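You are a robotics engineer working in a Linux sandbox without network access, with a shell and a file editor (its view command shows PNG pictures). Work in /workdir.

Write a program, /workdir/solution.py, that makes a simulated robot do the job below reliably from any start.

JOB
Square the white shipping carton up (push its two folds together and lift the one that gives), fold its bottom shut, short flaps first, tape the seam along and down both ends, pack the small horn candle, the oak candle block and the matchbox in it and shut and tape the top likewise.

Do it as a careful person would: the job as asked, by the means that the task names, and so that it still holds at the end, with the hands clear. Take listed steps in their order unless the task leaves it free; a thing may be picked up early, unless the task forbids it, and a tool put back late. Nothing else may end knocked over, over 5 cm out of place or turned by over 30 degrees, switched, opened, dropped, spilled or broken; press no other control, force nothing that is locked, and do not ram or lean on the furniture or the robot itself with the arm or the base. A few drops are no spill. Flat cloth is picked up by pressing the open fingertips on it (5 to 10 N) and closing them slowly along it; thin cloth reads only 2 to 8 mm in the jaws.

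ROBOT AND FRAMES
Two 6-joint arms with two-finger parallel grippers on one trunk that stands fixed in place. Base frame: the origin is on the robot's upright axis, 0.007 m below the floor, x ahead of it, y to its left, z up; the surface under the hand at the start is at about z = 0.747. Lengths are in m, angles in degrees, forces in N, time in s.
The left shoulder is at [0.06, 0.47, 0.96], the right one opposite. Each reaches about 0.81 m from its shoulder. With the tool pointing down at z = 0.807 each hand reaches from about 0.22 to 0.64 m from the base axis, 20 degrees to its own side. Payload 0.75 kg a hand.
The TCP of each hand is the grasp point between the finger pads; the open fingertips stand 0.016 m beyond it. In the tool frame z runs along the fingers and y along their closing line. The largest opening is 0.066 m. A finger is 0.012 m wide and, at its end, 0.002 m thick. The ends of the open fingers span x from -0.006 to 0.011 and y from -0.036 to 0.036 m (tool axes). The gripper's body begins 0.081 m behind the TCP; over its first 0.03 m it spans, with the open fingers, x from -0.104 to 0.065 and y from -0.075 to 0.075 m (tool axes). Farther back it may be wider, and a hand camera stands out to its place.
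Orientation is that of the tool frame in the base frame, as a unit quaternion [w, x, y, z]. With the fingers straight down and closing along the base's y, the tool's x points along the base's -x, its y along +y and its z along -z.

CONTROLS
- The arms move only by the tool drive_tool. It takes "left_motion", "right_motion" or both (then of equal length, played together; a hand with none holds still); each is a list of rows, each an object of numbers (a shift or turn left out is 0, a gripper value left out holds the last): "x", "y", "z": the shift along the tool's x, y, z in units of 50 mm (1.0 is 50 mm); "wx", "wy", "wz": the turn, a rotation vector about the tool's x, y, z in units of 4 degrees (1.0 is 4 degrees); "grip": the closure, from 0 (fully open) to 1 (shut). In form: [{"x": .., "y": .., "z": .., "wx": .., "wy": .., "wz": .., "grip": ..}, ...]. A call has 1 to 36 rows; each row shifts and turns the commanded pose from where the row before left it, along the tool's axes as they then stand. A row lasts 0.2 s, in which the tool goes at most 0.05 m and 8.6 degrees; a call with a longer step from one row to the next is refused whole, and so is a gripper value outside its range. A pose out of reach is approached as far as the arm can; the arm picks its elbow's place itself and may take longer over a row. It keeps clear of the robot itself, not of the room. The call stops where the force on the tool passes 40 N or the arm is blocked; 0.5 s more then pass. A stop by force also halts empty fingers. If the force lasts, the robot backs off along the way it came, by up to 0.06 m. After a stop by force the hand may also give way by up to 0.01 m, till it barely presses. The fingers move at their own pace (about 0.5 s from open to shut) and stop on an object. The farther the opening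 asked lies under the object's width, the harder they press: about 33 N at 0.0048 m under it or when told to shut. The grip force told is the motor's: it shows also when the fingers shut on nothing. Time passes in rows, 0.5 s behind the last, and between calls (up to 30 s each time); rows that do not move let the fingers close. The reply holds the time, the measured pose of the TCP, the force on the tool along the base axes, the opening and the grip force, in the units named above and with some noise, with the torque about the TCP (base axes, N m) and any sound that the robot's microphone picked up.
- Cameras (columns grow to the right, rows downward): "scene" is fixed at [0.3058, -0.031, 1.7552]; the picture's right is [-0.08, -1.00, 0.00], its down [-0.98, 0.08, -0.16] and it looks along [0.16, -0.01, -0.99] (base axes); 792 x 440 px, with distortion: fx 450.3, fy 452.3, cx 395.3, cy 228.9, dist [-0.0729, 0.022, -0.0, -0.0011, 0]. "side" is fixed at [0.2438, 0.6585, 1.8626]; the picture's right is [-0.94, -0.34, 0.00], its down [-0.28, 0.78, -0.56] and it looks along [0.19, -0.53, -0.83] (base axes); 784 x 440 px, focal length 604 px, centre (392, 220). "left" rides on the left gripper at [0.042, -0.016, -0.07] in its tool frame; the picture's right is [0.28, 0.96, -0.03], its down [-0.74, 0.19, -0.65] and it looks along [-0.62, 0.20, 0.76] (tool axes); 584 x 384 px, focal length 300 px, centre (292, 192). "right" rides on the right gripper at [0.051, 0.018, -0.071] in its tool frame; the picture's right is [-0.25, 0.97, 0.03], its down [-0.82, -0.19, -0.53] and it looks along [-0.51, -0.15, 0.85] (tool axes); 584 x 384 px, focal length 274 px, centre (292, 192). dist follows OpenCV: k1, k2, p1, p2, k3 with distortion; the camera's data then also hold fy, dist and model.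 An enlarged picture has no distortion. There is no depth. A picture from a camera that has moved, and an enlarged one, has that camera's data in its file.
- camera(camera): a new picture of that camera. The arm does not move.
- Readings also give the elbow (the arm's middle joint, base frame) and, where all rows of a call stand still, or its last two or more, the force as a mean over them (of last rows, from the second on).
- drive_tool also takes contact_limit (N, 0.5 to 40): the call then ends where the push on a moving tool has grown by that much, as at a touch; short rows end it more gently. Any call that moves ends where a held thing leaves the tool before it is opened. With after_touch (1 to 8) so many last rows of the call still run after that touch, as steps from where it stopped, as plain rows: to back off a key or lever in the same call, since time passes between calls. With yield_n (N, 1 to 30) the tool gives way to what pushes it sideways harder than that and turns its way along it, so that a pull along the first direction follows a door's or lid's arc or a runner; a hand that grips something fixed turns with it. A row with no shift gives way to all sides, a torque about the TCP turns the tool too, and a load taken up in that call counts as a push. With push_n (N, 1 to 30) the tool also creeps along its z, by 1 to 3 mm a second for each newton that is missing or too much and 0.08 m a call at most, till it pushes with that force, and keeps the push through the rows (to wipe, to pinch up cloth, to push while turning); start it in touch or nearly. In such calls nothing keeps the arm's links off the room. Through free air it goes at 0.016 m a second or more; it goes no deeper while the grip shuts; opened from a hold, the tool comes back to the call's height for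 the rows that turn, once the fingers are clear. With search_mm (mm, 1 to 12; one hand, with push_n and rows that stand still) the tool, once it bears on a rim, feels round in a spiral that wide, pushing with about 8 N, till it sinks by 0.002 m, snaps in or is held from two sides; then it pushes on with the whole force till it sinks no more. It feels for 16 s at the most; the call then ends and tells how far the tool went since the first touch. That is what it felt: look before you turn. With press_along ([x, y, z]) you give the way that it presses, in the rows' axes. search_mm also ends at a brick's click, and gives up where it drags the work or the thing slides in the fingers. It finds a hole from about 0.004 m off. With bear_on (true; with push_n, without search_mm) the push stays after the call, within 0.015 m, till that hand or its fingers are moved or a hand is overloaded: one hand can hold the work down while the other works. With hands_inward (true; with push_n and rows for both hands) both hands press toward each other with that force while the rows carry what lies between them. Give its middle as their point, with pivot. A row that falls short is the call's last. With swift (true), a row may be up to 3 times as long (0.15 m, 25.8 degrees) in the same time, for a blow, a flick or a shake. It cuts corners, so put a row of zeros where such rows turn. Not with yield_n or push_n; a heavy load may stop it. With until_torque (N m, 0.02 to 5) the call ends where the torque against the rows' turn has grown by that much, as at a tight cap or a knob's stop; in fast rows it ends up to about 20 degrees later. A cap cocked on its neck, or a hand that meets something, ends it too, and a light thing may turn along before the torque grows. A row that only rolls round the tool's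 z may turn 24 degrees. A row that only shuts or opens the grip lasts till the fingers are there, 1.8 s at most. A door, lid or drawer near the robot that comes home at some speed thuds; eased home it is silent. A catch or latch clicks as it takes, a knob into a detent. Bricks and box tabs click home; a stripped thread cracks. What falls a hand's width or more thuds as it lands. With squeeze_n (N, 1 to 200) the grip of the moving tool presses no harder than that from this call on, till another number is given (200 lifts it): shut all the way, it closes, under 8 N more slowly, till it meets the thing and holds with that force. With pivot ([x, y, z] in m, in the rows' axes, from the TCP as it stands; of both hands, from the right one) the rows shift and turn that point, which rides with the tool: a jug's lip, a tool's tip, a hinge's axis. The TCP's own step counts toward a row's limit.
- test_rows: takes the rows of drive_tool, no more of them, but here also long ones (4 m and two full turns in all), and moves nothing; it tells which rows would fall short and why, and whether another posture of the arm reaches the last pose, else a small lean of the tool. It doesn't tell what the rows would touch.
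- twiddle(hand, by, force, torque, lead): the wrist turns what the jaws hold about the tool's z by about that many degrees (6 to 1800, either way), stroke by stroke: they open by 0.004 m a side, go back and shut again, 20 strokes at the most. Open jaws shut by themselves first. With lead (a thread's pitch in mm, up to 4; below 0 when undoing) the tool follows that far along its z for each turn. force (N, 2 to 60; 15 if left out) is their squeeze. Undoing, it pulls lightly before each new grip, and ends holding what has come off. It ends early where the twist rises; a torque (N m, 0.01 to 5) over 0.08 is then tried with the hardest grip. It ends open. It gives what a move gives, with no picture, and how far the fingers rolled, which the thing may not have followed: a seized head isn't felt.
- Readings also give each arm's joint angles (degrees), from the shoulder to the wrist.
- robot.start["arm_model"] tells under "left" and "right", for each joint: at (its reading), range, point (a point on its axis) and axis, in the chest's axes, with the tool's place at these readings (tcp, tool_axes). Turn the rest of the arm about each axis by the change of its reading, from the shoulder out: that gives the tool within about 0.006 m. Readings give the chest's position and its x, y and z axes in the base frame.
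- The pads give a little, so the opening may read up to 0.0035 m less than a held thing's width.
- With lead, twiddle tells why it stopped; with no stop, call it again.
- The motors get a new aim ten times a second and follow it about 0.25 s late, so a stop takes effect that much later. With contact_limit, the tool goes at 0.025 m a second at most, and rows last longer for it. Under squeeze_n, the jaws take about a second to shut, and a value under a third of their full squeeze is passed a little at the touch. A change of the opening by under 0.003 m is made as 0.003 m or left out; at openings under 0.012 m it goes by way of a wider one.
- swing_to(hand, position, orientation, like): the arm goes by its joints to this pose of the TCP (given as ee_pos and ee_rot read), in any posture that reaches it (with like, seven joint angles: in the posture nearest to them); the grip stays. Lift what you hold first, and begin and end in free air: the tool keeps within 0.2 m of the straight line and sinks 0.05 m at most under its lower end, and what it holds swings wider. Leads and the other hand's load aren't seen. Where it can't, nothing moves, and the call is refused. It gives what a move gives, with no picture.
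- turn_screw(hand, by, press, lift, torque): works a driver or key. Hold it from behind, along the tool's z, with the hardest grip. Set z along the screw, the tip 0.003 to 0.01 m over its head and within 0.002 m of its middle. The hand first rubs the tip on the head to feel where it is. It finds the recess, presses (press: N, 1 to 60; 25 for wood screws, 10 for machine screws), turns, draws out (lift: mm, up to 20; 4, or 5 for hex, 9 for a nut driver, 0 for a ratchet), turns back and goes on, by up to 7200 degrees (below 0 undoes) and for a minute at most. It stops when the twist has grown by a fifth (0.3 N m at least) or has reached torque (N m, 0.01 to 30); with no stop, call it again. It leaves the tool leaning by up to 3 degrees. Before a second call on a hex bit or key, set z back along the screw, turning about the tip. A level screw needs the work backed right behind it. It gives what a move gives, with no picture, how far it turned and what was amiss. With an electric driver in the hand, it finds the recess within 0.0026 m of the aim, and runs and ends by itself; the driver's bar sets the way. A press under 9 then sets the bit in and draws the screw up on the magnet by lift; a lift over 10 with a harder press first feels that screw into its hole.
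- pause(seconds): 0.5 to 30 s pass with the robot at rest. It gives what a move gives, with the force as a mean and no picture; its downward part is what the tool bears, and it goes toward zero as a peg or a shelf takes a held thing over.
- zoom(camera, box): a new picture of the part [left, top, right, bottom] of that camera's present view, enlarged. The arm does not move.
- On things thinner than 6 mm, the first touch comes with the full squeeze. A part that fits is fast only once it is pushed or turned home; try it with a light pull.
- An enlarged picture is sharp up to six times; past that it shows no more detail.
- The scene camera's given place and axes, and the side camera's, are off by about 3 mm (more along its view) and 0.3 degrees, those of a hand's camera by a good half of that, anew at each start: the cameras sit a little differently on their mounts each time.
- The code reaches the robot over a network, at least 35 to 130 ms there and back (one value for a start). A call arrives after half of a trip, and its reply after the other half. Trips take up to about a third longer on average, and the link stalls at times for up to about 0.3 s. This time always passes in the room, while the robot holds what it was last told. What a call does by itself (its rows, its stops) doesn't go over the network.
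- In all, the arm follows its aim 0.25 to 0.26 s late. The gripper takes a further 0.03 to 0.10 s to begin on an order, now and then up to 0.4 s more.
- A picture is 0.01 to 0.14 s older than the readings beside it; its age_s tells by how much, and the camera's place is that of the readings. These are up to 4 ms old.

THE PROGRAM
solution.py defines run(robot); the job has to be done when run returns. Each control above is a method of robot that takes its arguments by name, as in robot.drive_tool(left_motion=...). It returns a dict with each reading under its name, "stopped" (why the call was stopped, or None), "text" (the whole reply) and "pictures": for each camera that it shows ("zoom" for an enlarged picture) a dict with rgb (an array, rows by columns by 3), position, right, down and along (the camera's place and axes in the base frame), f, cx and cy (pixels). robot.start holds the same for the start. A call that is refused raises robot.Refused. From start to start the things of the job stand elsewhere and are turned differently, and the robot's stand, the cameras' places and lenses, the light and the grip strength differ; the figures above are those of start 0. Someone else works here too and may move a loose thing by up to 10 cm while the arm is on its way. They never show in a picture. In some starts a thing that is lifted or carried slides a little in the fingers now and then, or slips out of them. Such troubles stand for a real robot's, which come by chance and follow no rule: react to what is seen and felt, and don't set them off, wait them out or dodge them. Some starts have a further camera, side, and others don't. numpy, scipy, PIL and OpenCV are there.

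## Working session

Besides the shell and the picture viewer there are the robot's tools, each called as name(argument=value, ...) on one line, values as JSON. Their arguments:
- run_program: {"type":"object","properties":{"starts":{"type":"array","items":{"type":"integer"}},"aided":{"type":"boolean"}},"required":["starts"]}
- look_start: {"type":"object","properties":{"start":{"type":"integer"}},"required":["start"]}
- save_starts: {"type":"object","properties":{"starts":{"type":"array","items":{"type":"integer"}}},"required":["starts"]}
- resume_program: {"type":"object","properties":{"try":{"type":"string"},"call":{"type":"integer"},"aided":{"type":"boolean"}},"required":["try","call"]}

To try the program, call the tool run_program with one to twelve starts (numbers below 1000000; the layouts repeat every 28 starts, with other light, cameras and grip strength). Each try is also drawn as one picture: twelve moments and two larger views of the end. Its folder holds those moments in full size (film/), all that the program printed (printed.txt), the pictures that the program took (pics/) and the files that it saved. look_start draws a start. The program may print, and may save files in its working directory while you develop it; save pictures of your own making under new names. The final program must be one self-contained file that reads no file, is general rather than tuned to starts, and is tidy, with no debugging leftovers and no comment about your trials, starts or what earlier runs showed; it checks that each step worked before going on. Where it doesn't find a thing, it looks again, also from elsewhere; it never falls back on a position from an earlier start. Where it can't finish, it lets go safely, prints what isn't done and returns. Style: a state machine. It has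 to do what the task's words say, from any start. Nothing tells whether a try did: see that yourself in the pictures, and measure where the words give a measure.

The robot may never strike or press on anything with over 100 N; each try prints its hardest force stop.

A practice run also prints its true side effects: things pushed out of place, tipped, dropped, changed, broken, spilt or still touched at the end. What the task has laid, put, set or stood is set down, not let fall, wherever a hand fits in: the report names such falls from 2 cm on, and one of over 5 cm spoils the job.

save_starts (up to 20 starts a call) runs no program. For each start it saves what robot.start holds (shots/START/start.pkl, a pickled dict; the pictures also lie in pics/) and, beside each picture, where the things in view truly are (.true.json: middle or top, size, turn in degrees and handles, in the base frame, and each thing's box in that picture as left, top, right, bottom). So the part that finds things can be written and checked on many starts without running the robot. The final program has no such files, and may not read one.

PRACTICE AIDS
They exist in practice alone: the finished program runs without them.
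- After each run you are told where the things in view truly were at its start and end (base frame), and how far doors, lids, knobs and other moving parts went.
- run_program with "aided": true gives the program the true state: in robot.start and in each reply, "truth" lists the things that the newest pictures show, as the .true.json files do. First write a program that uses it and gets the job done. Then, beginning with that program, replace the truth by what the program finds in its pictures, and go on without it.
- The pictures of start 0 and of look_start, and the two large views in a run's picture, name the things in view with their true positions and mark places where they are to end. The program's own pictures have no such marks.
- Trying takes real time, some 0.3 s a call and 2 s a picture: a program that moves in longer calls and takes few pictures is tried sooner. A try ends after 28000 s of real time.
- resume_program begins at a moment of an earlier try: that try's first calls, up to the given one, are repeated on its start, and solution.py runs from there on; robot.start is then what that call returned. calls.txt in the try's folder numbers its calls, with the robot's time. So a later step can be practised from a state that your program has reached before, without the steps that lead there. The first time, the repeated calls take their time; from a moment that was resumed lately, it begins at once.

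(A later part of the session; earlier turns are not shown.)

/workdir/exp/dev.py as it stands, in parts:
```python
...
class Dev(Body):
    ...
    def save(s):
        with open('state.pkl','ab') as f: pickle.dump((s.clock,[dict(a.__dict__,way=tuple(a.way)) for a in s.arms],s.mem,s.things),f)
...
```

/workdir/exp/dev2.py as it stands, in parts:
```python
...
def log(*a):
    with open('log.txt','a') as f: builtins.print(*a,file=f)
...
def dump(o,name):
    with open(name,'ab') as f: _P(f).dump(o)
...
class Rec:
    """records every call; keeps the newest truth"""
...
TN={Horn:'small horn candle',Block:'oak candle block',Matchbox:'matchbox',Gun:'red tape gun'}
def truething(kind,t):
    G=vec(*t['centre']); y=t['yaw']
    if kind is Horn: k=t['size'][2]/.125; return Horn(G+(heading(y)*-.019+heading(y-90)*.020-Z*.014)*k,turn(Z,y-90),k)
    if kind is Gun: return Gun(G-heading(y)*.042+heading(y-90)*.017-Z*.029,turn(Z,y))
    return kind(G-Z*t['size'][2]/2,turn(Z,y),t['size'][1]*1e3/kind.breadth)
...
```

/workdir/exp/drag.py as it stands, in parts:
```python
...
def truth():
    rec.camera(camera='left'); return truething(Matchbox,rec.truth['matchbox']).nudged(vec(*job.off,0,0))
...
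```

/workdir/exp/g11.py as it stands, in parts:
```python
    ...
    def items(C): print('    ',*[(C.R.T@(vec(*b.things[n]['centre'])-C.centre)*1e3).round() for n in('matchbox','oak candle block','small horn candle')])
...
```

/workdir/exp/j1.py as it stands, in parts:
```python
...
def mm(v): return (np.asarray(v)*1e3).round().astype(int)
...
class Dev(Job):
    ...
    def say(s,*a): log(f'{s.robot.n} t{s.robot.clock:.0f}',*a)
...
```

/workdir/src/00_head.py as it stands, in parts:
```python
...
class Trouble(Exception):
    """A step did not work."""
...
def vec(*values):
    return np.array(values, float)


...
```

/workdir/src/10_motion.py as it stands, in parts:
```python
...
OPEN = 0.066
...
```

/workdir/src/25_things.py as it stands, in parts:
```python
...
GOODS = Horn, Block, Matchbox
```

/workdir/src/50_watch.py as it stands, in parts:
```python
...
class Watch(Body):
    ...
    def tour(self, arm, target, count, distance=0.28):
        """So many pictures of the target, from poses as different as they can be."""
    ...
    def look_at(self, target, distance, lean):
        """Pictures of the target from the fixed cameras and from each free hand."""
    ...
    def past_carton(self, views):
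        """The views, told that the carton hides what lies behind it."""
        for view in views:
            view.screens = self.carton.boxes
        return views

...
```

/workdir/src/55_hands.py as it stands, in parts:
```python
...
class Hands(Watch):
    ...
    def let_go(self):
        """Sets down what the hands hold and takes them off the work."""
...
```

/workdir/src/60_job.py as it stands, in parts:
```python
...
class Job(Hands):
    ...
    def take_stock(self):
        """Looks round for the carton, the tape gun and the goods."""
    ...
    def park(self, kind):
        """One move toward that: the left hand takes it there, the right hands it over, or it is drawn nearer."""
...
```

View /workdir/v/a.jpg

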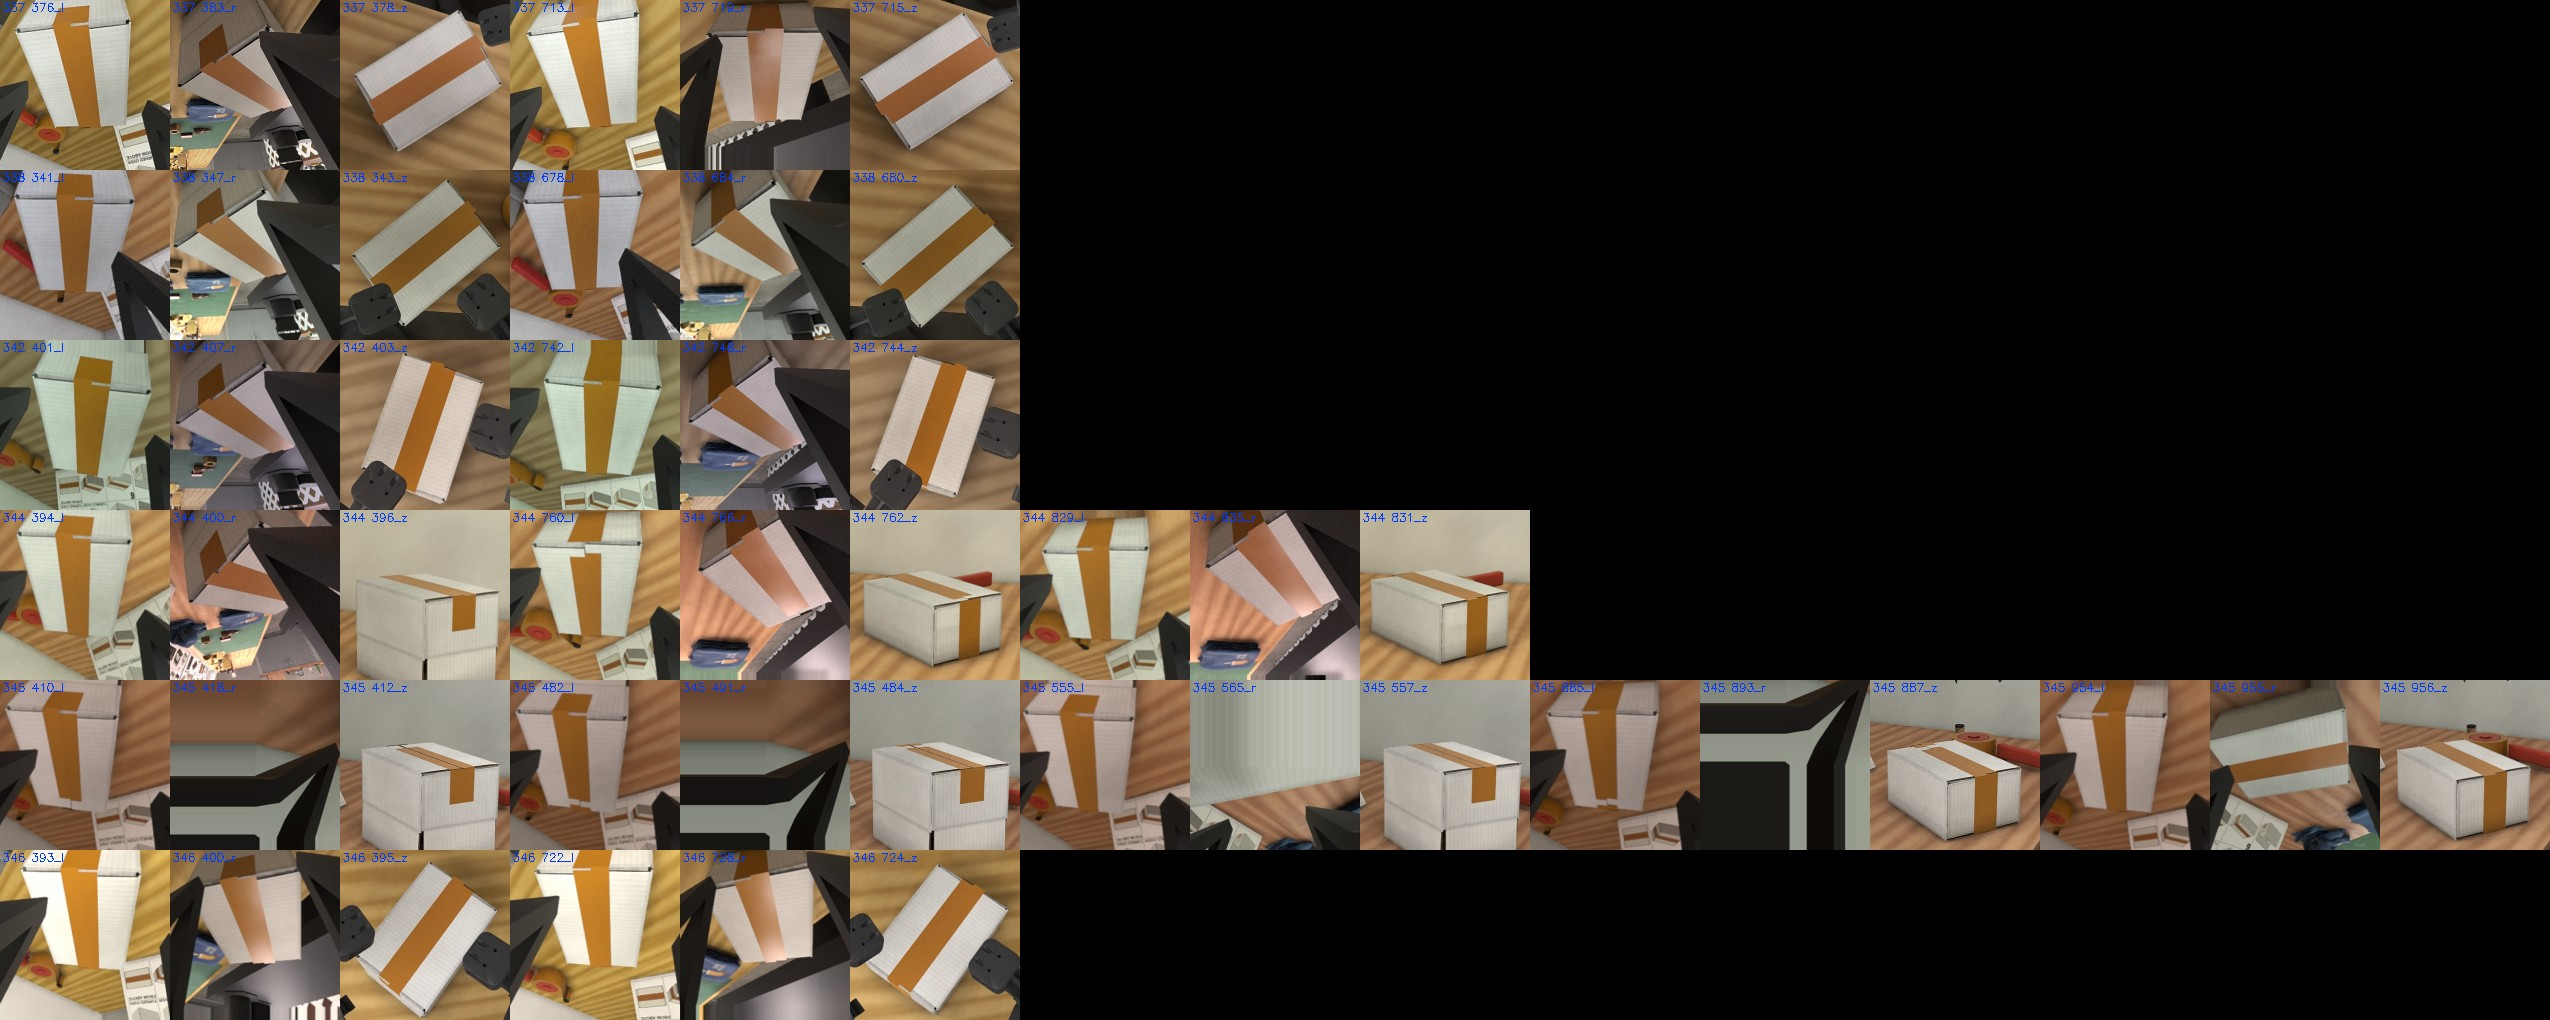

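```bash
cd /workdir && ls runs/087_start345/pics | grep png | awk -F_ '($1>=405&&$1<=425)||($1>=480&&$1<=495)||($1>=553&&$1<=575)||($1>=884&&$1<=896)||$1>=950' | tr '\n' ' '; cat > tools/sheet.py <<'E'
"""sheet.py RUNDIR name...: contact sheet -> v/a.jpg"""
import sys,glob
from PIL import Image,ImageDraw
run=sys.argv[1]; fs=[glob.glob(f'/workdir/runs/{run}/pics/{a}_*.png')[0] for a in sys.argv[2:]]; w,h=440,270
W=Image.new('RGB',(min(4,len(fs))*w,h*((len(fs)+3)//4)))
for k,f in enumerate(fs):
    im=Image.open(f).convert('RGB').resize((w,h)); ImageDraw.Draw(im).text((4,4),f.split('/')[-1],fill='yellow'); W.paste(im,(k%4*w,k//4*h))
W.save('/workdir/v/a.jpg',quality=88)
E
sed -n 1492,1556p solution.py; sed -n 2342,2427p solution.py
```

```text
410_left.png 411_right.png 412_zoom.png 413_zoom.png 418_right.png 419_zoom.png 420_zoom.png 423_right.png 424_zoom.png 425_zoom.png 482_left.png 483_right.png 484_zoom.png 485_zoom.png 491_right.png 492_zoom.png 493_zoom.png 555_left.png 556_right.png 557_zoom.png 558_zoom.png 565_right.png 566_left.png 567_zoom.png 568_zoom.png 885_left.png 886_right.png 887_zoom.png 888_zoom.png 893_right.png 894_zoom.png 895_zoom.png 954_left.png 955_right.png 956_zoom.png 957_zoom.png     def see_gun(self, arm):
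        """Finds how the gun sits in the jaws."""
        gun = arm.grip.carried(*arm.pose())
        views = self.look_at(gun.at(Gun.roller * 0.7), 0.25, 50)

        def slid(x):
            return Gun(gun.centre + gun.R @ x[:3], gun.R @ exp_rot(np.radians(x[3:])))

        sigma = [0.004, 0.001, 0.004, 1, 4, 0.7]
        found = best_fit(fit(views, lambda x: slid(x + (ahead, 0, 0, 0, droop, 0)), sigma, 0.006)
                         for ahead, droop in ((0, 1), (0, 7), (0.009, 1), (-0.009, 1)))
        if found.support > 0.38:
            arm.grip = found.shape.gripped(*arm.pose())

    def see_carton(self, *guesses):
        """Looks at the carton, if need be again from farther off, and takes the guess that turns out right."""
        guesses = [guess.resting(self.table) for guess in guesses or [self.carton]]
        self.carton = guesses[0]
        for distance, lean, enough in ((0.36, 15, 0.45), (0.45, 0, 0.33)):
            self.sighting = self.look_at(self.carton.centre + Z * 0.015, distance, lean)
            found = self.recognise(self.sighting, guesses)
            if found.support > 0.33:
                self.carton = found.shape
            if found.support > enough:
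                return
        raise Trouble('the carton is not to be seen')

    def see_tape(self, depth):
        """Tells whether tape runs along the seam of the carton, just seen shut, and so far down both its ends."""
        u, lid = self.carton.lengthwise(X), self.carton.lid
        views = list(self.sighting)
        for arm, end in ((self.right, u), (self.left, -u)):
            wall = self.carton.facing(end, SHORT)
            tab = level(wall.hinge + wall.out * BOARD / 2) + Z * (lid[2] - (depth + 0.011) / 2)
            line = tab, -Z * (depth - 0.011) / 2, cross(Z, wall.out)

            def faces_tab(q):
                p, R = arm.true_pose(q)
                return unit(p + R @ self.mounts[arm][0] - tab) @ wall.out > 0.42

            for q in itertools.islice(filter(faces_tab, self.viewpoints(arm, tab, 0.22, 0)), 0, 9, 3):
                if tape_votes(views, *line).all():
                    break
                self.travel(arm, q, OPEN)
                views += self.hand_views(arm)
            votes = tape_votes(views, *line)
            if votes.min() < 0 or np.mean(votes > 0) < 0.6:
                return False
        return tape_votes(views, lid, u * 0.099, cross(Z, u)).min() >= 0

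    def recognise(self, views, guesses):
        """The fit of one of these guesses, or else of the carton in another place, shape or attitude."""
        first, found = guesses[0], []
        elsewhere = (itertools.islice(carton_places(views, shape.resting(self.table), self.table), 5)
                     for shape in guesses + first.tumbled())
        around = (first.moved(turn(Z, turned), first.centre, heading(toward) * 0.045 * ring)
                  for ring in (1, 2) for toward in range(0, 360, 60 // ring) for turned in (0, 28, -28))
        for shapes in itertools.chain([guesses], elsewhere, [around]):
            best = best_carton(views, shapes)
            found.append(refold(views, upend(views, best, self.table)) if best.support > 0.25 else best)
            if found[-1].support > (0.47 if shapes is guesses else 0.55):
                break
        return best_fit(found)

    def glance(self, *arms):
    def take_gun(self):
        from_wall = max(0, bearing(self.things[Gun].R[:, 0]) - 42)
        turns = sorted((0, 5, -5, 10, -10), key=lambda turned: abs(turned + from_wall))
        self.pick(self.right, Gun, turns, [Gun.lean])

    def rolling(self, x, z, tilt, force=ZERO):
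        """The way point with the roller so many mm beyond and above the lid's middle, and the gun so tilted."""
        u, grip = self.carton.lengthwise(X), self.right.grip
        gun = frame(cross(u, Z), x=-Z * cos(tilt) - u * sin(tilt))
        return placed(self.carton.lid + (u * x + Z * z) / 1000, gun @ grip.R.T, 0, force, grip.at(Gun.roller + Z * 29))

    def stroke(self, bends, via, *track):
        """The roller comes by way of `via`, is pressed on, rolls along the track and is lifted."""
        side = 0 if track[0][1] > 0 else np.sign(track[0][0])
        force = -6.8 * side * self.carton.lengthwise(X) if side else -14 * Z
        off = vec(13 * side, 0 if side else 12, 0)
        return [self.rolling(*via)._replace(bends=bends), self.rolling(*track[0] + off), self.rolling(*track[0]),
                *(self.rolling(*point, force) for point in track), self.rolling(*track[-1] + off)]

    def outward_run(self, steep, tilt):
        """Up the far wall and along the far part of the seam. Tilted so, the gun does not pry the jaws open."""
        depth = 46 if self.taped else 55
        return {self.right: self.stroke(DOWN, (150, 60, steep - 12), (126, -depth, steep), (126, -8, steep))
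                + self.stroke(DOWN, (132, 24, steep - 10), (103, 12, tilt + 4), (35, 12, tilt))}

    def homeward_run(self, steep, tilt):
        """Along the rest of the seam, down the near wall and back up to its edge, and off over the blade."""
        first = 24 if self.tries(self.tape) % 2 else 40
        wall = [(-126, -depth, max(-74, steep - (57 - depth) / 4)) for depth in (first, 57, 7)]
        return {self.right: self.stroke(UP, (50, 32, tilt), (55, 12, tilt), (-110, 12, tilt))
                + self.stroke(UP, (-140, 24, steep + 20), *wall)
                + [self.rolling(-165, 0, -50), self.rolling(-160, 70, -45), self.rolling(-120, 110, -45)]}

    def pressing_run(self, along, across, opening, aside, lean):
        """The left hand holds the lid down."""
        u = self.carton.lengthwise(X)
        point = self.carton.lid + u * along + cross(Z, u) * across
        way = placed(point, leaning(heading(bearing(u) - aside), lean), opening, at=HEEL)
        return {self.left: [backed(way, 0, Z * 0.08), backed(way, 0, Z * 0.035),
                            backed(way, 0, Z * 0.015)._replace(force=-Z * 12), way._replace(force=-Z * 20)]}

    def lay(self, *strokes):
        """Rolls each stroke, again and harder till the tape is heard to come off the roll."""
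        arm = self.right
        for stroke in strokes:
            self.move({arm: stroke[:2]}, 0.08)
            self.settle(arm)
            for harder in 0.85 + 0.15 * min(self.tries(self.tape), 3) + vec(0, 0.25, 0.5):
                self.move({arm: [way._replace(force=way.force * harder) for way in stroke[1:]]}, 0.04)
                self.check_grip(arm)
                if 'rip' in self.heard:
                    break
            else:
                raise Trouble('the tape does not take')

    def tape(self):
        """Lays one strip over the carton from the far wall to the near one."""
        left, right = self.arms
        if self.astray(ASLANT) > 0.028:
            self.bring(ASLANT)
        self.take_gun()
        outward = self.choose(self.outward_run, [(48, 44, 40, 35, 28), (0, -6, 6, 12)])[1]
        self.reach({right: [self.rolling(70, 100, 25)] + self.outward_run(*outward)[right]})
        self.see_gun(right)
        self.descend(self.approach(self.pressing_run, [-0.04], [0], [OPEN], (12, 22, 0, 30), (42, 34, 50)), 0.04)
        left.busy = True
        self.carton = self.carton.folded(range(4), 90)
        run = self.outward_run(*outward)[right]
        self.lay(run[:6], run[6:])

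        steps = ZERO, Z * 0.025, Z * 0.04 - self.carton.lengthwise(X) * 0.03
        self.move({left: [left.shifted(step) for step in steps]}, 0.05)
        runs = self.easiest(self.pressing_run, [-0.02], [0.056], [0.03], (90, 78, 66, 55), (55, 65))
        self.reach(runs)
        self.move(runs, 0.06)
        run = self.easiest(self.homeward_run, range(-74, -54, 2), (-14, -20, -26, -32))[right]
        self.wring(right, run)
        self.lay(run[:6], run[6:-3])
        self.move({right: run[-3:]}, 0.08)

        self.move({left: [left.shifted(), backed(left.way, 0.05, Z * 0.04)]})
        left.busy = False
        self.put_back(right)
        self.review()
        return self.judge()
```

```bash
cd /workdir && python3 tools/sheet.py 087_start345 410 411 482 483 555 556 557 558 885 886 954 955
```

```text
(no output)
```

View /workdir/v/a.jpg

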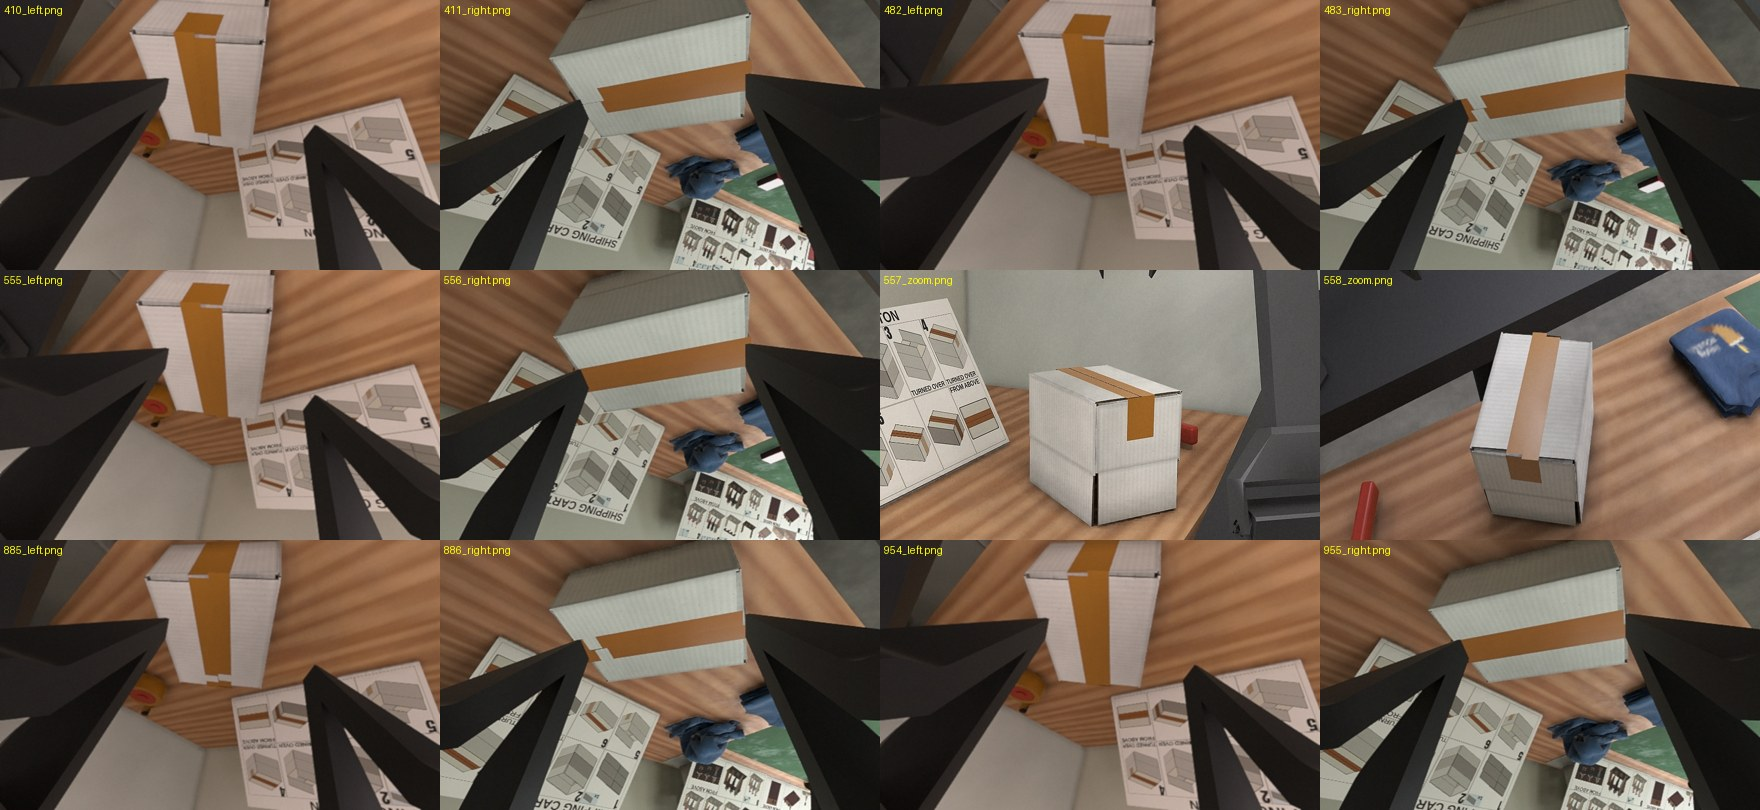

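```bash
cd /workdir && sed -n 352,362p solution.py; sed -n 686,834p solution.py; sed -n 902,934p solution.py; cat tools/ed.py; ls src exp | head -80 | tr '\n' ' '; cat tools/b.sh
```

```text
LONG, SHORT = (0, 2), (1, 3)


def strokes_round(corners, counts):
    """Cuts the sides of a polygon into so many strokes each, of five points each."""
    corners = np.array(corners, float)
    sides = zip(corners, np.roll(corners, -1, axis=0), counts)
    return np.vstack([a + (b - a) * ((np.arange(5 * n) + 0.7) / (5 * n + 0.4)).reshape(n, 5, 1) for a, b, n in sides])


def panel_strokes():


def sample(image, pixels, outside=0):
    flat = pixels.reshape(-1, pixels.shape[-2], 2).astype(np.float32)
    values = cv2.remap(image, flat, None, cv2.INTER_LINEAR, borderValue=outside)
    return values.reshape(pixels.shape[:-1] + image.shape[2:])


class Stand:
    """How a fixed camera truly sits."""

    def __init__(self):
        self.error = np.zeros(6)


class View:
    """A picture, with its camera's place and the parts that the arms hide."""

    def __init__(self, picture, carrier, arms):
        self.carrier = carrier
        self.rgb = np.ascontiguousarray(picture['rgb'], np.uint8)
        self.focal = vec(picture['f'], picture.get('fy', picture['f']))
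        self.middle = vec(picture['cx'], picture['cy']) - 0.5
        self.distortion = picture.get('dist')
        position = vec(*picture['position'])
        axes = frame(vec(*picture['along']), x=vec(*picture['right']))
        if isinstance(carrier, Arm):
            p, R = carrier.read_pose
            position, axes, self.q = R.T @ (position - p), R.T @ axes, carrier.read
        self.mount = position, axes
        self.postures = [(arm, arm.read, arm.width) for arm in arms]
        self.screens = []   # boxes that hide what lies behind them
        self.place()
        self.mask()

    def place(self):
        position, axes = self.mount
        if isinstance(self.carrier, Arm):
            p, R = self.carrier.true_pose(self.q)
            self.eye, self.axes = p + R @ (position + self.carrier.eye_error), R @ axes
        else:
            self.eye, self.axes = position + self.carrier.error[:3], exp_rot(self.carrier.error[3:]) @ axes
        return self.eye

    def project(self, points):
        local = (points - self.eye) @ self.axes
        flat = local[..., :2] / np.maximum(local[..., 2:], 1e-3)
        if self.distortion is not None:
            k1, k2, p1, p2 = self.distortion[:4]
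            square = np.minimum(np.sum(flat ** 2, axis=-1, keepdims=True), 2)
            flat = (flat * (1 + k1 * square + k2 * square ** 2 + 2 * (flat @ [p2, p1])[..., None])
                    + square * [p2, p1])
        return np.clip(flat * self.focal + self.middle, -2e4, 2e4)

    def mask(self):
        hidden = np.zeros(self.rgb.shape[:2], np.uint8)
        rim = np.array([d for d in itertools.product((-1, 0, 1), repeat=3) if any(d)], float)
        rim /= np.linalg.norm(rim, axis=1)[:, None]
        for arm, q, width in self.postures:
            balls = arm.balls(q, width)
            own = arm is self.carrier
            for part in FINGER_PARTS if own else FINGER_PARTS + ARM_PARTS:
                points = balls[part, None, :3] + rim * (balls[part, None, 3:] + (0.003 if own else 0.008))
                points = points[(points - self.eye) @ self.axes[:, 2] > 0.01]
                if len(points):
                    cv2.fillConvexPoly(hidden, cv2.convexHull(self.project(points).astype(np.int32)), 1)
        self.free = 1 - hidden.astype(np.float32)

    def shows(self, points):
        shown = sample(self.free, self.project(points)) > 0.99
        if self.screens:
            points = points.reshape(-1, 3)
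            shown &= ~shadowed(points, self.eye - points, self.screens).reshape(shown.shape)
        return shown

    @lru_cache(maxsize=28)
    def blurred(self, sigma):
        return cv2.GaussianBlur(cv2.transform(cv2.LUT(self.rgb, LOGARITHM), CONTRAST), (0, 0), sigma)

    def edges(self, shape, spread):
        """Looks for each visible stroke of a shape's outline, about `spread` metres to either side.

        Gives the strokes' indices, their normals, where their middles are seen and how clearly.
        """
        strokes = shape.outline(self.eye)
        pixels = self.project(strokes)
        chord = pixels[:, -1] - pixels[:, 0]
        length = np.linalg.norm(chord, axis=1)
        index = np.flatnonzero(shape.visible(strokes, self.eye) & self.shows(strokes).all(axis=1) & (length > 3))
        if not len(index):
            return index, np.zeros((0, 2)), np.zeros((0, 2)), np.zeros(0)
        pixels, normal = pixels[index], (chord[:, ::-1] * [1, -1])[index] / length[index, None]
        width = max(1.0, spread * self.focal[0] / norm(strokes[index].mean(axis=(0, 1)) - self.eye))
        blur = float(np.clip(2 ** np.round(np.log2(width / 5)), 0.7, 4))
        steps = np.arange(-np.ceil(4 * width / blur) - 4, np.ceil(4 * width / blur) + 5) * blur / 2
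        grid = pixels[:, :, None] + steps[:, None] * normal[:, None, None]
        profile = sample(self.blurred(blur), grid).mean(axis=1)
        free = sample(self.free, grid).min(axis=1) > 0.99
        change = profile[:, 6:] - profile[:, :-6]
        ink = np.broadcast_to(shape.ink, (len(strokes), 3))[index, None]
        size = np.linalg.norm(change, axis=2) * np.where(np.sum(change * ink, axis=2) < 0, 0.3, 1)
        before, here, after = size[:, :-2], size[:, 1:-1], size[:, 2:]
        peak = (here >= before) & (here > after) & free[:, :-8] & free[:, 8:]
        strength = peak * here ** 2 / (here ** 2 + 0.12 ** 2)
        offset = steps[4:-4] + blur / 4 * (after - before) / np.maximum(2 * here - before - after, 1e-6) * peak
        best = np.arange(len(index)), np.argmax(strength * np.exp(-0.5 * (offset / width) ** 2), axis=1)
        return index, normal, pixels.mean(axis=1) + offset[best][:, None] * normal, strength[best]


Fit = namedtuple('Fit', 'shape support count error')


def fit(views, build, sigma, spread):
    """Moves the shape build(x) onto the edges in the views; x has the prior spread `sigma`.

    Gives the shape, the share of its visible outline that is borne out, how many strokes
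    that outline has, and how unsure x remains.
    """
    sigma = np.array(sigma, float)
    x = np.zeros(len(sigma))

    def misfit(values):
        shape = build(values * sigma)
        return np.concatenate([
            np.sum((view.project(shape.outline(view.place())[index]).mean(axis=1) - seen) * normal, axis=1)
            for view, (index, normal, seen, _) in zip(views, found)])

    for reach in np.r_[np.geomspace(spread, 0.001, int(2.5 * np.log(spread / 0.001)) + 2), 0.001]:
        shape = build(x * sigma)
        scales = [view.focal[0] / norm(view.place() - shape.centre) for view in views]
        found = [view.edges(shape, reach) for view in views]
        strength = np.concatenate([f[3] for f in found])
        noise = np.concatenate([np.full(len(f[0]), np.hypot(0.4, 0.4 * reach * s)) for f, s in zip(found, scales)])
        residual = misfit(x) / noise
        jacobian = np.column_stack([(misfit(x + d * 0.01) / noise - residual) / 0.01 for d in np.eye(len(x))])
        step = np.zeros(len(x))
        for _ in range(6):
            weighted = jacobian.T * strength / (1 + (residual + jacobian @ step) ** 2) / 2
            information = weighted @ jacobian + np.eye(len(x))
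            step = -np.linalg.solve(information, weighted @ residual + x)
        x = x + step
    support = np.sum(strength / (1 + (residual + jacobian @ step) ** 4 / 30)) / max(len(strength), 1)
    return Fit(build(x * sigma), support, len(strength), np.sqrt(np.diag(np.linalg.inv(information))) * sigma)


def best_fit(fits):
    return max(fits, key=lambda found: found.support)



# A plan of the table, in which things are searched for.
CELL = 0.003
PLAN = np.stack(np.meshgrid(np.arange(0.14, 0.8, CELL), np.arange(-0.85, 0.9, CELL), 0, indexing='ij'), -1)[:, :, 0]


def cells(points):
    """The columns and rows of points in the plan."""
    return ((points - PLAN[0, 0]) / CELL)[..., 1::-1]


def disc(radius):
    return cv2.getStructuringElement(cv2.MORPH_ELLIPSE, (2 * round(radius / CELL) + 1,) * 2)


def plan_pictures(views, height, blur=0.7):
    """What each view shows of a level plane, and where it shows it."""
    for view in views:
        pixels = view.project(PLAN + Z * height)
        yield sample(view.blurred(blur), pixels), (sample(view.free, pixels) > 0.99).astype(np.float32)


def peaks(scores, yaws, symmetry, apart):
    """The spots of the plan and the yaws with the best scores, each somewhat apart from those before."""
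    while True:
        best, *spot = np.unravel_index(scores.argmax(), scores.shape)
        centre = PLAN[tuple(spot)]
        yield centre, yaws[best]
        distance = np.linalg.norm(PLAN - centre, axis=2)
        scores[:, distance < 0.04] *= 0.9
        scores[(np.abs(wrap(yaws - yaws[best], symmetry)) < apart)[:, None, None] & (distance < 0.015)] = 0


import re
def sub(f,a,b,n=1):
    p='/workdir/'+f; s=open(p).read()
    assert s.count(a)>=1,(f,a[:60]); assert n==0 or s.count(a)==n,(f,a[:60],s.count(a))
    open(p,'w').write(s.replace(a,b))
def between(f,a,b,new):
    p='/workdir/'+f; s=open(p).read(); assert s.count(a)==1,(f,a,s.count(a)); i=s.index(a); j=s.index(b,i+1) if b else len(s)
    open(p,'w').write(s[:i]+new+s[j:])
H,M,C,T,V,B,W,N,J=['src/'+x+'.py' for x in('00_head','10_motion','20_carton','25_things','30_vision','40_body','50_watch','55_hands','60_job')]
exp: aid.txt bak058 bak059 bak064 bak065 bak071 bak074 bak079 bak079b bak083 dev.py dev2.py drag.py e1.py e2.py e3.py e4.py e5.py e6.py e7.py f1.py f10.py f11.py f12.py f2.py f3.py f4.py f5.py f6.py f7.py f8.py f9.py g1.py g10.py g11.py g2.py g3.py g4.py g5.py g6.py g7.py g8.py g9.py h1.py h2.py j1.py lib.py nw.py nw.txt nw2.py old_55_hands.py old_60_job.py op.py reopen.py sh.py sw.py  src: 00_head.py 10_motion.py 20_carton.py 25_things.py 30_vision.py 40_body.py 50_watch.py 55_hands.py 60_job.py #!/bin/bash
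# b.sh [exp file]: builds solution.py from src (+ dev harness + experiment)
cd /workdir; if [ -z "$1" ]; then cat src/*.py > solution.py; else cat src/*.py exp/dev2.py "$@" > solution.py; fi; python3 -m py_compile solution.py; wc -l solution.py
```

```bash
cd /workdir && cat exp/dev2.py | cut -c1-260; sed -n 128,168p solution.py; sed -n 262,283p solution.py; ls tools | tr '\n' ' '; cat tools/dryall.sh; df -h /workdir | tail -1
```

```text
import pickle, json, builtins, glob, copy, time, os, io, traceback
from scipy.optimize import least_squares
np.set_printoptions(precision=4, suppress=True, linewidth=220)
def log(*a):
    with open('log.txt','a') as f: builtins.print(*a,file=f)
class _P(pickle.Pickler):
    def persistent_id(s,o):
        if isinstance(o,type) and globals().get(o.__name__) is o: return o.__name__
        if isinstance(o,Rec): return 'ROBOT'
class _U(pickle.Unpickler):
    def persistent_load(s,n): return globals().get(n)
def dump(o,name):
    with open(name,'ab') as f: _P(f).dump(o)
def loadall(name):
    o=[]
    with open(name,'rb') as f:
        while 1:
            try: o.append(_U(f).load())
            except EOFError: return o
def unpack(r):
    return dict(r,pictures={n:dict(p,rgb=cv2.imdecode(p['rgb'],1)) for n,p in r['pictures'].items()})
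class Rec:
    """records every call; keeps the newest truth"""
    def __init__(s,robot):
        s.robot=robot; s.start=robot.start; s.Refused=robot.Refused; s.truth={}; s.clock=0; s.n=0; s.note('start',{},robot.start)
    def note(s,name,kw,r):
        s.clock=r.get('clock',s.clock)
        for t in r.get('truth') or []: s.truth[t['name'].replace('white shipping carton','').strip() or 'c']=dict(t,at=s.n)
        if name in('drive_tool','swing_to'): s.moved=s.n
        if r.get('stopped') and 'contact_limit' not in kw: log('STOPPED',s.n,s.clock,r['stopped'][:130])
        ex=[l for l in r['text'].split('\n') if l.strip() and not l.startswith(('left_','right_','chest','clock','stop','taken')) and 'joints allow' not in l and 'cx and cy' not in l]
        if ex and name!='start': log('  !',s.n,' | '.join(ex)[:200])
        if not isinstance(s.robot,Replay):
            dump((name,{k:v for k,v in kw.items() if 'motion' not in k},dict(r,pictures={n:dict(p,rgb=cv2.imencode('.png',np.asarray(p['rgb']),[16,1])[1]) for n,p in (r.get('pictures') or {}).items()})),'rec.pkl')
    def __getattr__(s,name):
        if name=='moved': return 0
        if name.startswith('__'): raise AttributeError(name)
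        def call(**kw):
            try: r=getattr(s.robot,name)(**kw)
            except s.Refused as e: log('  REFUSED',name,str(e)[:260],np.round(kw.get('like',[])).tolist()); raise
            s.n+=1; s.note(name,kw,r); return r
        return call
class Replay:
    replay=True
    class Refused(Exception): pass
    def __init__(s,folder,at=1): s.L=loadall(folder+'/rec.pkl'); s.start=unpack(s.L[0][2]); s.i=at
    def __getattr__(s,name):
        def call(**kw):
            n,_,r=s.L[s.i]; assert n==name,(s.i,n,name); s.i+=1; return unpack(r)
        return call
WN=['front','right','back','left']
def truecarton(rec,guess):
    T={n:t for n,t in rec.truth.items() if t['at']>rec.moved}
    names=['c','right wall','back wall','left wall']+[f'{w} {e} flap' for e in('bottom','top') for w in WN]
    if sum(n in T for n in names)<3: return None
    folds=guess.folds.copy(); th=guess.corner
    for i,n in enumerate(names):
        if n in T and i>3: folds.flat[i-4]=T[n]['now']
        elif n in T and i: th=180-T[n]['now'] if i==2 else T[n]['now']
    mk=lambda x: Carton(guess.centre+x[:3],exp_rot(x[3:])@guess.R,th,folds)
    def res(x):
        C=mk(x); B=C.boxes; return np.concatenate([B[i].centre-T[n]['centre'] for i,n in enumerate(names) if n in T]+[C.flap((i-4)%4,(i-4)//4).hinge-T[n]['pivot'] for i,n in enumerate(names) if n in T and i>3]+[x[3:]*1e-4])
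    return mk(least_squares(res,np.zeros(6)).x)
def cs(C): return f"{(C.centre*1e3).round().astype(int)} y{bearing(C.R[:,0]):.0f} th{C.corner:.0f} {C.folds.round().astype(int).ravel()}"

def _gs(s): return dict(s.__dict__,rgb=cv2.imencode('.png',s.rgb,[16,1])[1],free=cv2.imencode('.png',s.free.astype(np.uint8))[1])
def _ss(s,d):
    s.__dict__.update(d); s.rgb=cv2.imdecode(s.rgb,1); s.free=cv2.imdecode(s.free,0).astype(np.float32)
View.__getstate__=_gs; View.__setstate__=_ss
TN={Horn:'small horn candle',Block:'oak candle block',Matchbox:'matchbox',Gun:'red tape gun'}
def truething(kind,t):
    G=vec(*t['centre']); y=t['yaw']
    if kind is Horn: k=t['size'][2]/.125; return Horn(G+(heading(y)*-.019+heading(y-90)*.020-Z*.014)*k,turn(Z,y-90),k)
    if kind is Gun: return Gun(G-heading(y)*.042+heading(y-90)*.017-Z*.029,turn(Z,y))
    return kind(G-Z*t['size'][2]/2,turn(Z,y),t['size'][1]*1e3/kind.breadth)
def tdiff(a,t,off=ZERO): return f"{((a.centre-t.centre-off)@t.R*1e3).round(1)} y{wrap(bearing(a.R[:,0])-bearing(t.R[:,0]),a.symmetry):.1f} k{a.size/t.size:.3f}"
View.screens=[]

# ---------------------------------------------------------------- the arms

UPPER_ARM, FOREARM, HAND_LENGTH, ELBOW_CRANK = 0.3059, 0.3, 0.1997, np.radians(11.25)
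TRUNK_LEAN = 0.5
JOINT_LIMITS = np.radians([[-170, 170], [-100, 67], [22, 174], [-170, 170], [-101, 122], [-171, 171]])
EASY_RANGE = np.radians([[-165, 165], [-95, 64], [38, 170], [-165, 165], [-98, 119], [-166, 166]])
STIFFNESS = vec(82, 230, 280, 60, 120, 33)                     # N m per radian
SAG = np.radians([0, 0.15, 0.19, 0.8, 0.45, 1.0])              # per N m of the arm's weight
DEAD_BAND = np.radians([0.23, 0.03, 0.24, 0.12, 0.07, 0.26])   # what friction holds back
LOAD_BAND = np.radians([0, 0.092, 0.05, 0.04, 0.04, 0.1])      # and per N m on the joint
OPEN = 0.066
DOWN, UP = (1,), (-1,)   # the two ways that the wrist can bend to give a pose
TIP = vec(0.004, 0, 0.016)
# How far the joints' zeros, the shoulder's place and lean and the hand camera's place may be off.
ARM_ERRORS = np.r_[np.radians([0.8, 0.8, 0.8, 3, 1.2, 2.5]), [0.003] * 3, np.radians([0.3, 0.3]), [0.002] * 3]
# Which of an arm's balls belong together.
FINGER_PARTS = [slice(14, 24), slice(24, 34)]
ARM_PARTS = [slice(0, 7), slice(7, 14), slice(34, 48), slice(48, 53), slice(53, 58)]
RAIL_CORNERS = np.array(list(itertools.product((-0.025, 0.017), (-0.075, 0.075), (-0.098, -0.072), [0.002])))
WRIST_MOTOR = np.array([(-0.025, y, 0.013, 0.033) for y in (-0.018, 0.018)])

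# A pose of the TCP, with the jaws' opening, the force to press with at the point `at` and how the wrist is to bend.
Way = namedtuple('Way', 'p R opening force at bends', defaults=(None, ZERO, TIP, DOWN + UP))


def placed(point, R, opening=None, force=ZERO, at=TIP):
    """The way point that brings the point `at` of the tool to `point`."""
    return Way(point - R @ at, R, opening, force, at)


def swung(way, pivot, axis, degrees, step=ZERO):
    Q = turn(axis, degrees)
    return way._replace(p=pivot + Q @ (way.p - pivot) + step, R=Q @ way.R)


def backed(way, distance, step=ZERO):
    """The way point drawn back along the fingers, pressing on nothing."""
    return way._replace(p=way.p - way.R[:, 2] * distance + step, force=ZERO)


        both = [vec(s * waist, lift, bend, s * np.arctan2(k * M[1, 2], k * M[0, 2]), k * pitch,
                    s * np.arctan2(k * M[2, 1], -k * M[2, 0])) - self.offsets for k in way.bends]
        return [q for q in both if np.all(q > JOINT_LIMITS[:, 0]) and np.all(q < JOINT_LIMITS[:, 1])]

    def solve(self, way, near):
        return min(self.postures(way), key=lambda q: abs(q[3] - near[3]), default=None)

    def plan(self, ways):
        """The ease of a run of way points and its postures, with the wrist bent down where that is easy."""
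        plans = [(-90, [])]
        for q in self.postures(ways[0]):
            path = [q]
            for way in ways[1:]:
                q = self.solve(way, q)
                if q is None:
                    break
                path.append(q)
            else:
                whirl = np.degrees(np.abs(np.diff(path, axis=0)[:, 3::2]).max(initial=0))
                plans.append((min(*map(ease, path), 65 - whirl), path))
        return max(plans, key=lambda plan: min(plan[0], 6))

b.sh calfit.py calls.py calmodel.py dry.py dryall.sh ed.py env.py fric.py fric2.py jerr.py joints.py last.sh layouts.py lg.sh lost.py mk.sh mont.py more.py picsat.py plot.py pp.py rect.py refoldlog.py scan1.py scan2.py sheet.py smoke.py smoke2.py smoke_more.py tapelog.py tapes.py tapes2.py tapeview.py track.py turnlog.py turnlog2.py turnlog3.py x.sh cd /workdir; python3 tools/dry.py `seq 0 13` > /tmp/a.txt 2>&1 & python3 tools/dry.py `seq 14 27` > /tmp/b.txt 2>&1; wait
cat /tmp/a.txt /tmp/b.txt | sed -E 's/(align|clear) \{jump: -99\} \[[^]]*\] -?[0-9]+\]( \|)?//g' | grep -vE '^[0-9]+ [0-9]+ s *$' | grep -v 'is packed' | cut -c1-300
/dev/vda        252G   32G   50G  39% /
```

```bash
cd /workdir && cat > exp/k1.py <<'E'

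class Dropper(Dev):
    fuse=None
    def put(s,arm,thing):
        s.armed=True
        try: super().put(arm,thing)
        finally: s.armed=False
    armed=False
    def play(s,steps,**k):
        arm=next(iter(steps))
        if s.armed and s.fuse is not None and arm.grip is not None:
            L=steps[arm]
            if s.fuse<len(L):
                w=min(OPEN,arm.width+.012); f=s.fuse; s.fuse=None
                s.say('  DROP at',mm(L[f][1].p))
                super().play({arm:L[:f]+[(q,y._replace(opening=w)) for q,y in L[f:f+3]]},squeeze_n=200)
                raise Trouble('dropped')
            s.fuse-=len(L)
        super().play(steps,**k)
def run(robot):
    rec=Rec(robot); job=Dropper(rec); job.take_stock(); dice=np.random.default_rng(int(os.getcwd().split('start')[-1]))
    for kind in GOODS:
        job.fuse=f=int(dice.integers(1,17))
        try:
            for _ in range(4): job.park(kind)
        except Trouble as e: job.say(kind.__name__,f,e)
        try:
            job.let_go(); near=job.lost.pop(kind,None)
            if near is None: continue
            views=job.past_carton(job.look_at(near,.3,0)+job.tour(job.left,near,2,.25)+job.tour(job.left,near,3,.25))
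            t=rec.truth[TN[kind]]; job.say(' landed',mm(vec(*t['centre'])+job.off-near),{k:v for k,v in t.items() if k not in('name','box','at')})
            keep=job.survey; job.survey=keep[:4]; dump((kind,views,near,t,job),'falls.pkl'); job.survey=keep
            job.things[kind]=truething(kind,t)
        except Exception: log(traceback.format_exc()[-500:])
E
echo "" > exp/aid.txt; bash tools/b.sh exp/j1.py exp/k1.py
```

```text
2679 solution.py
```

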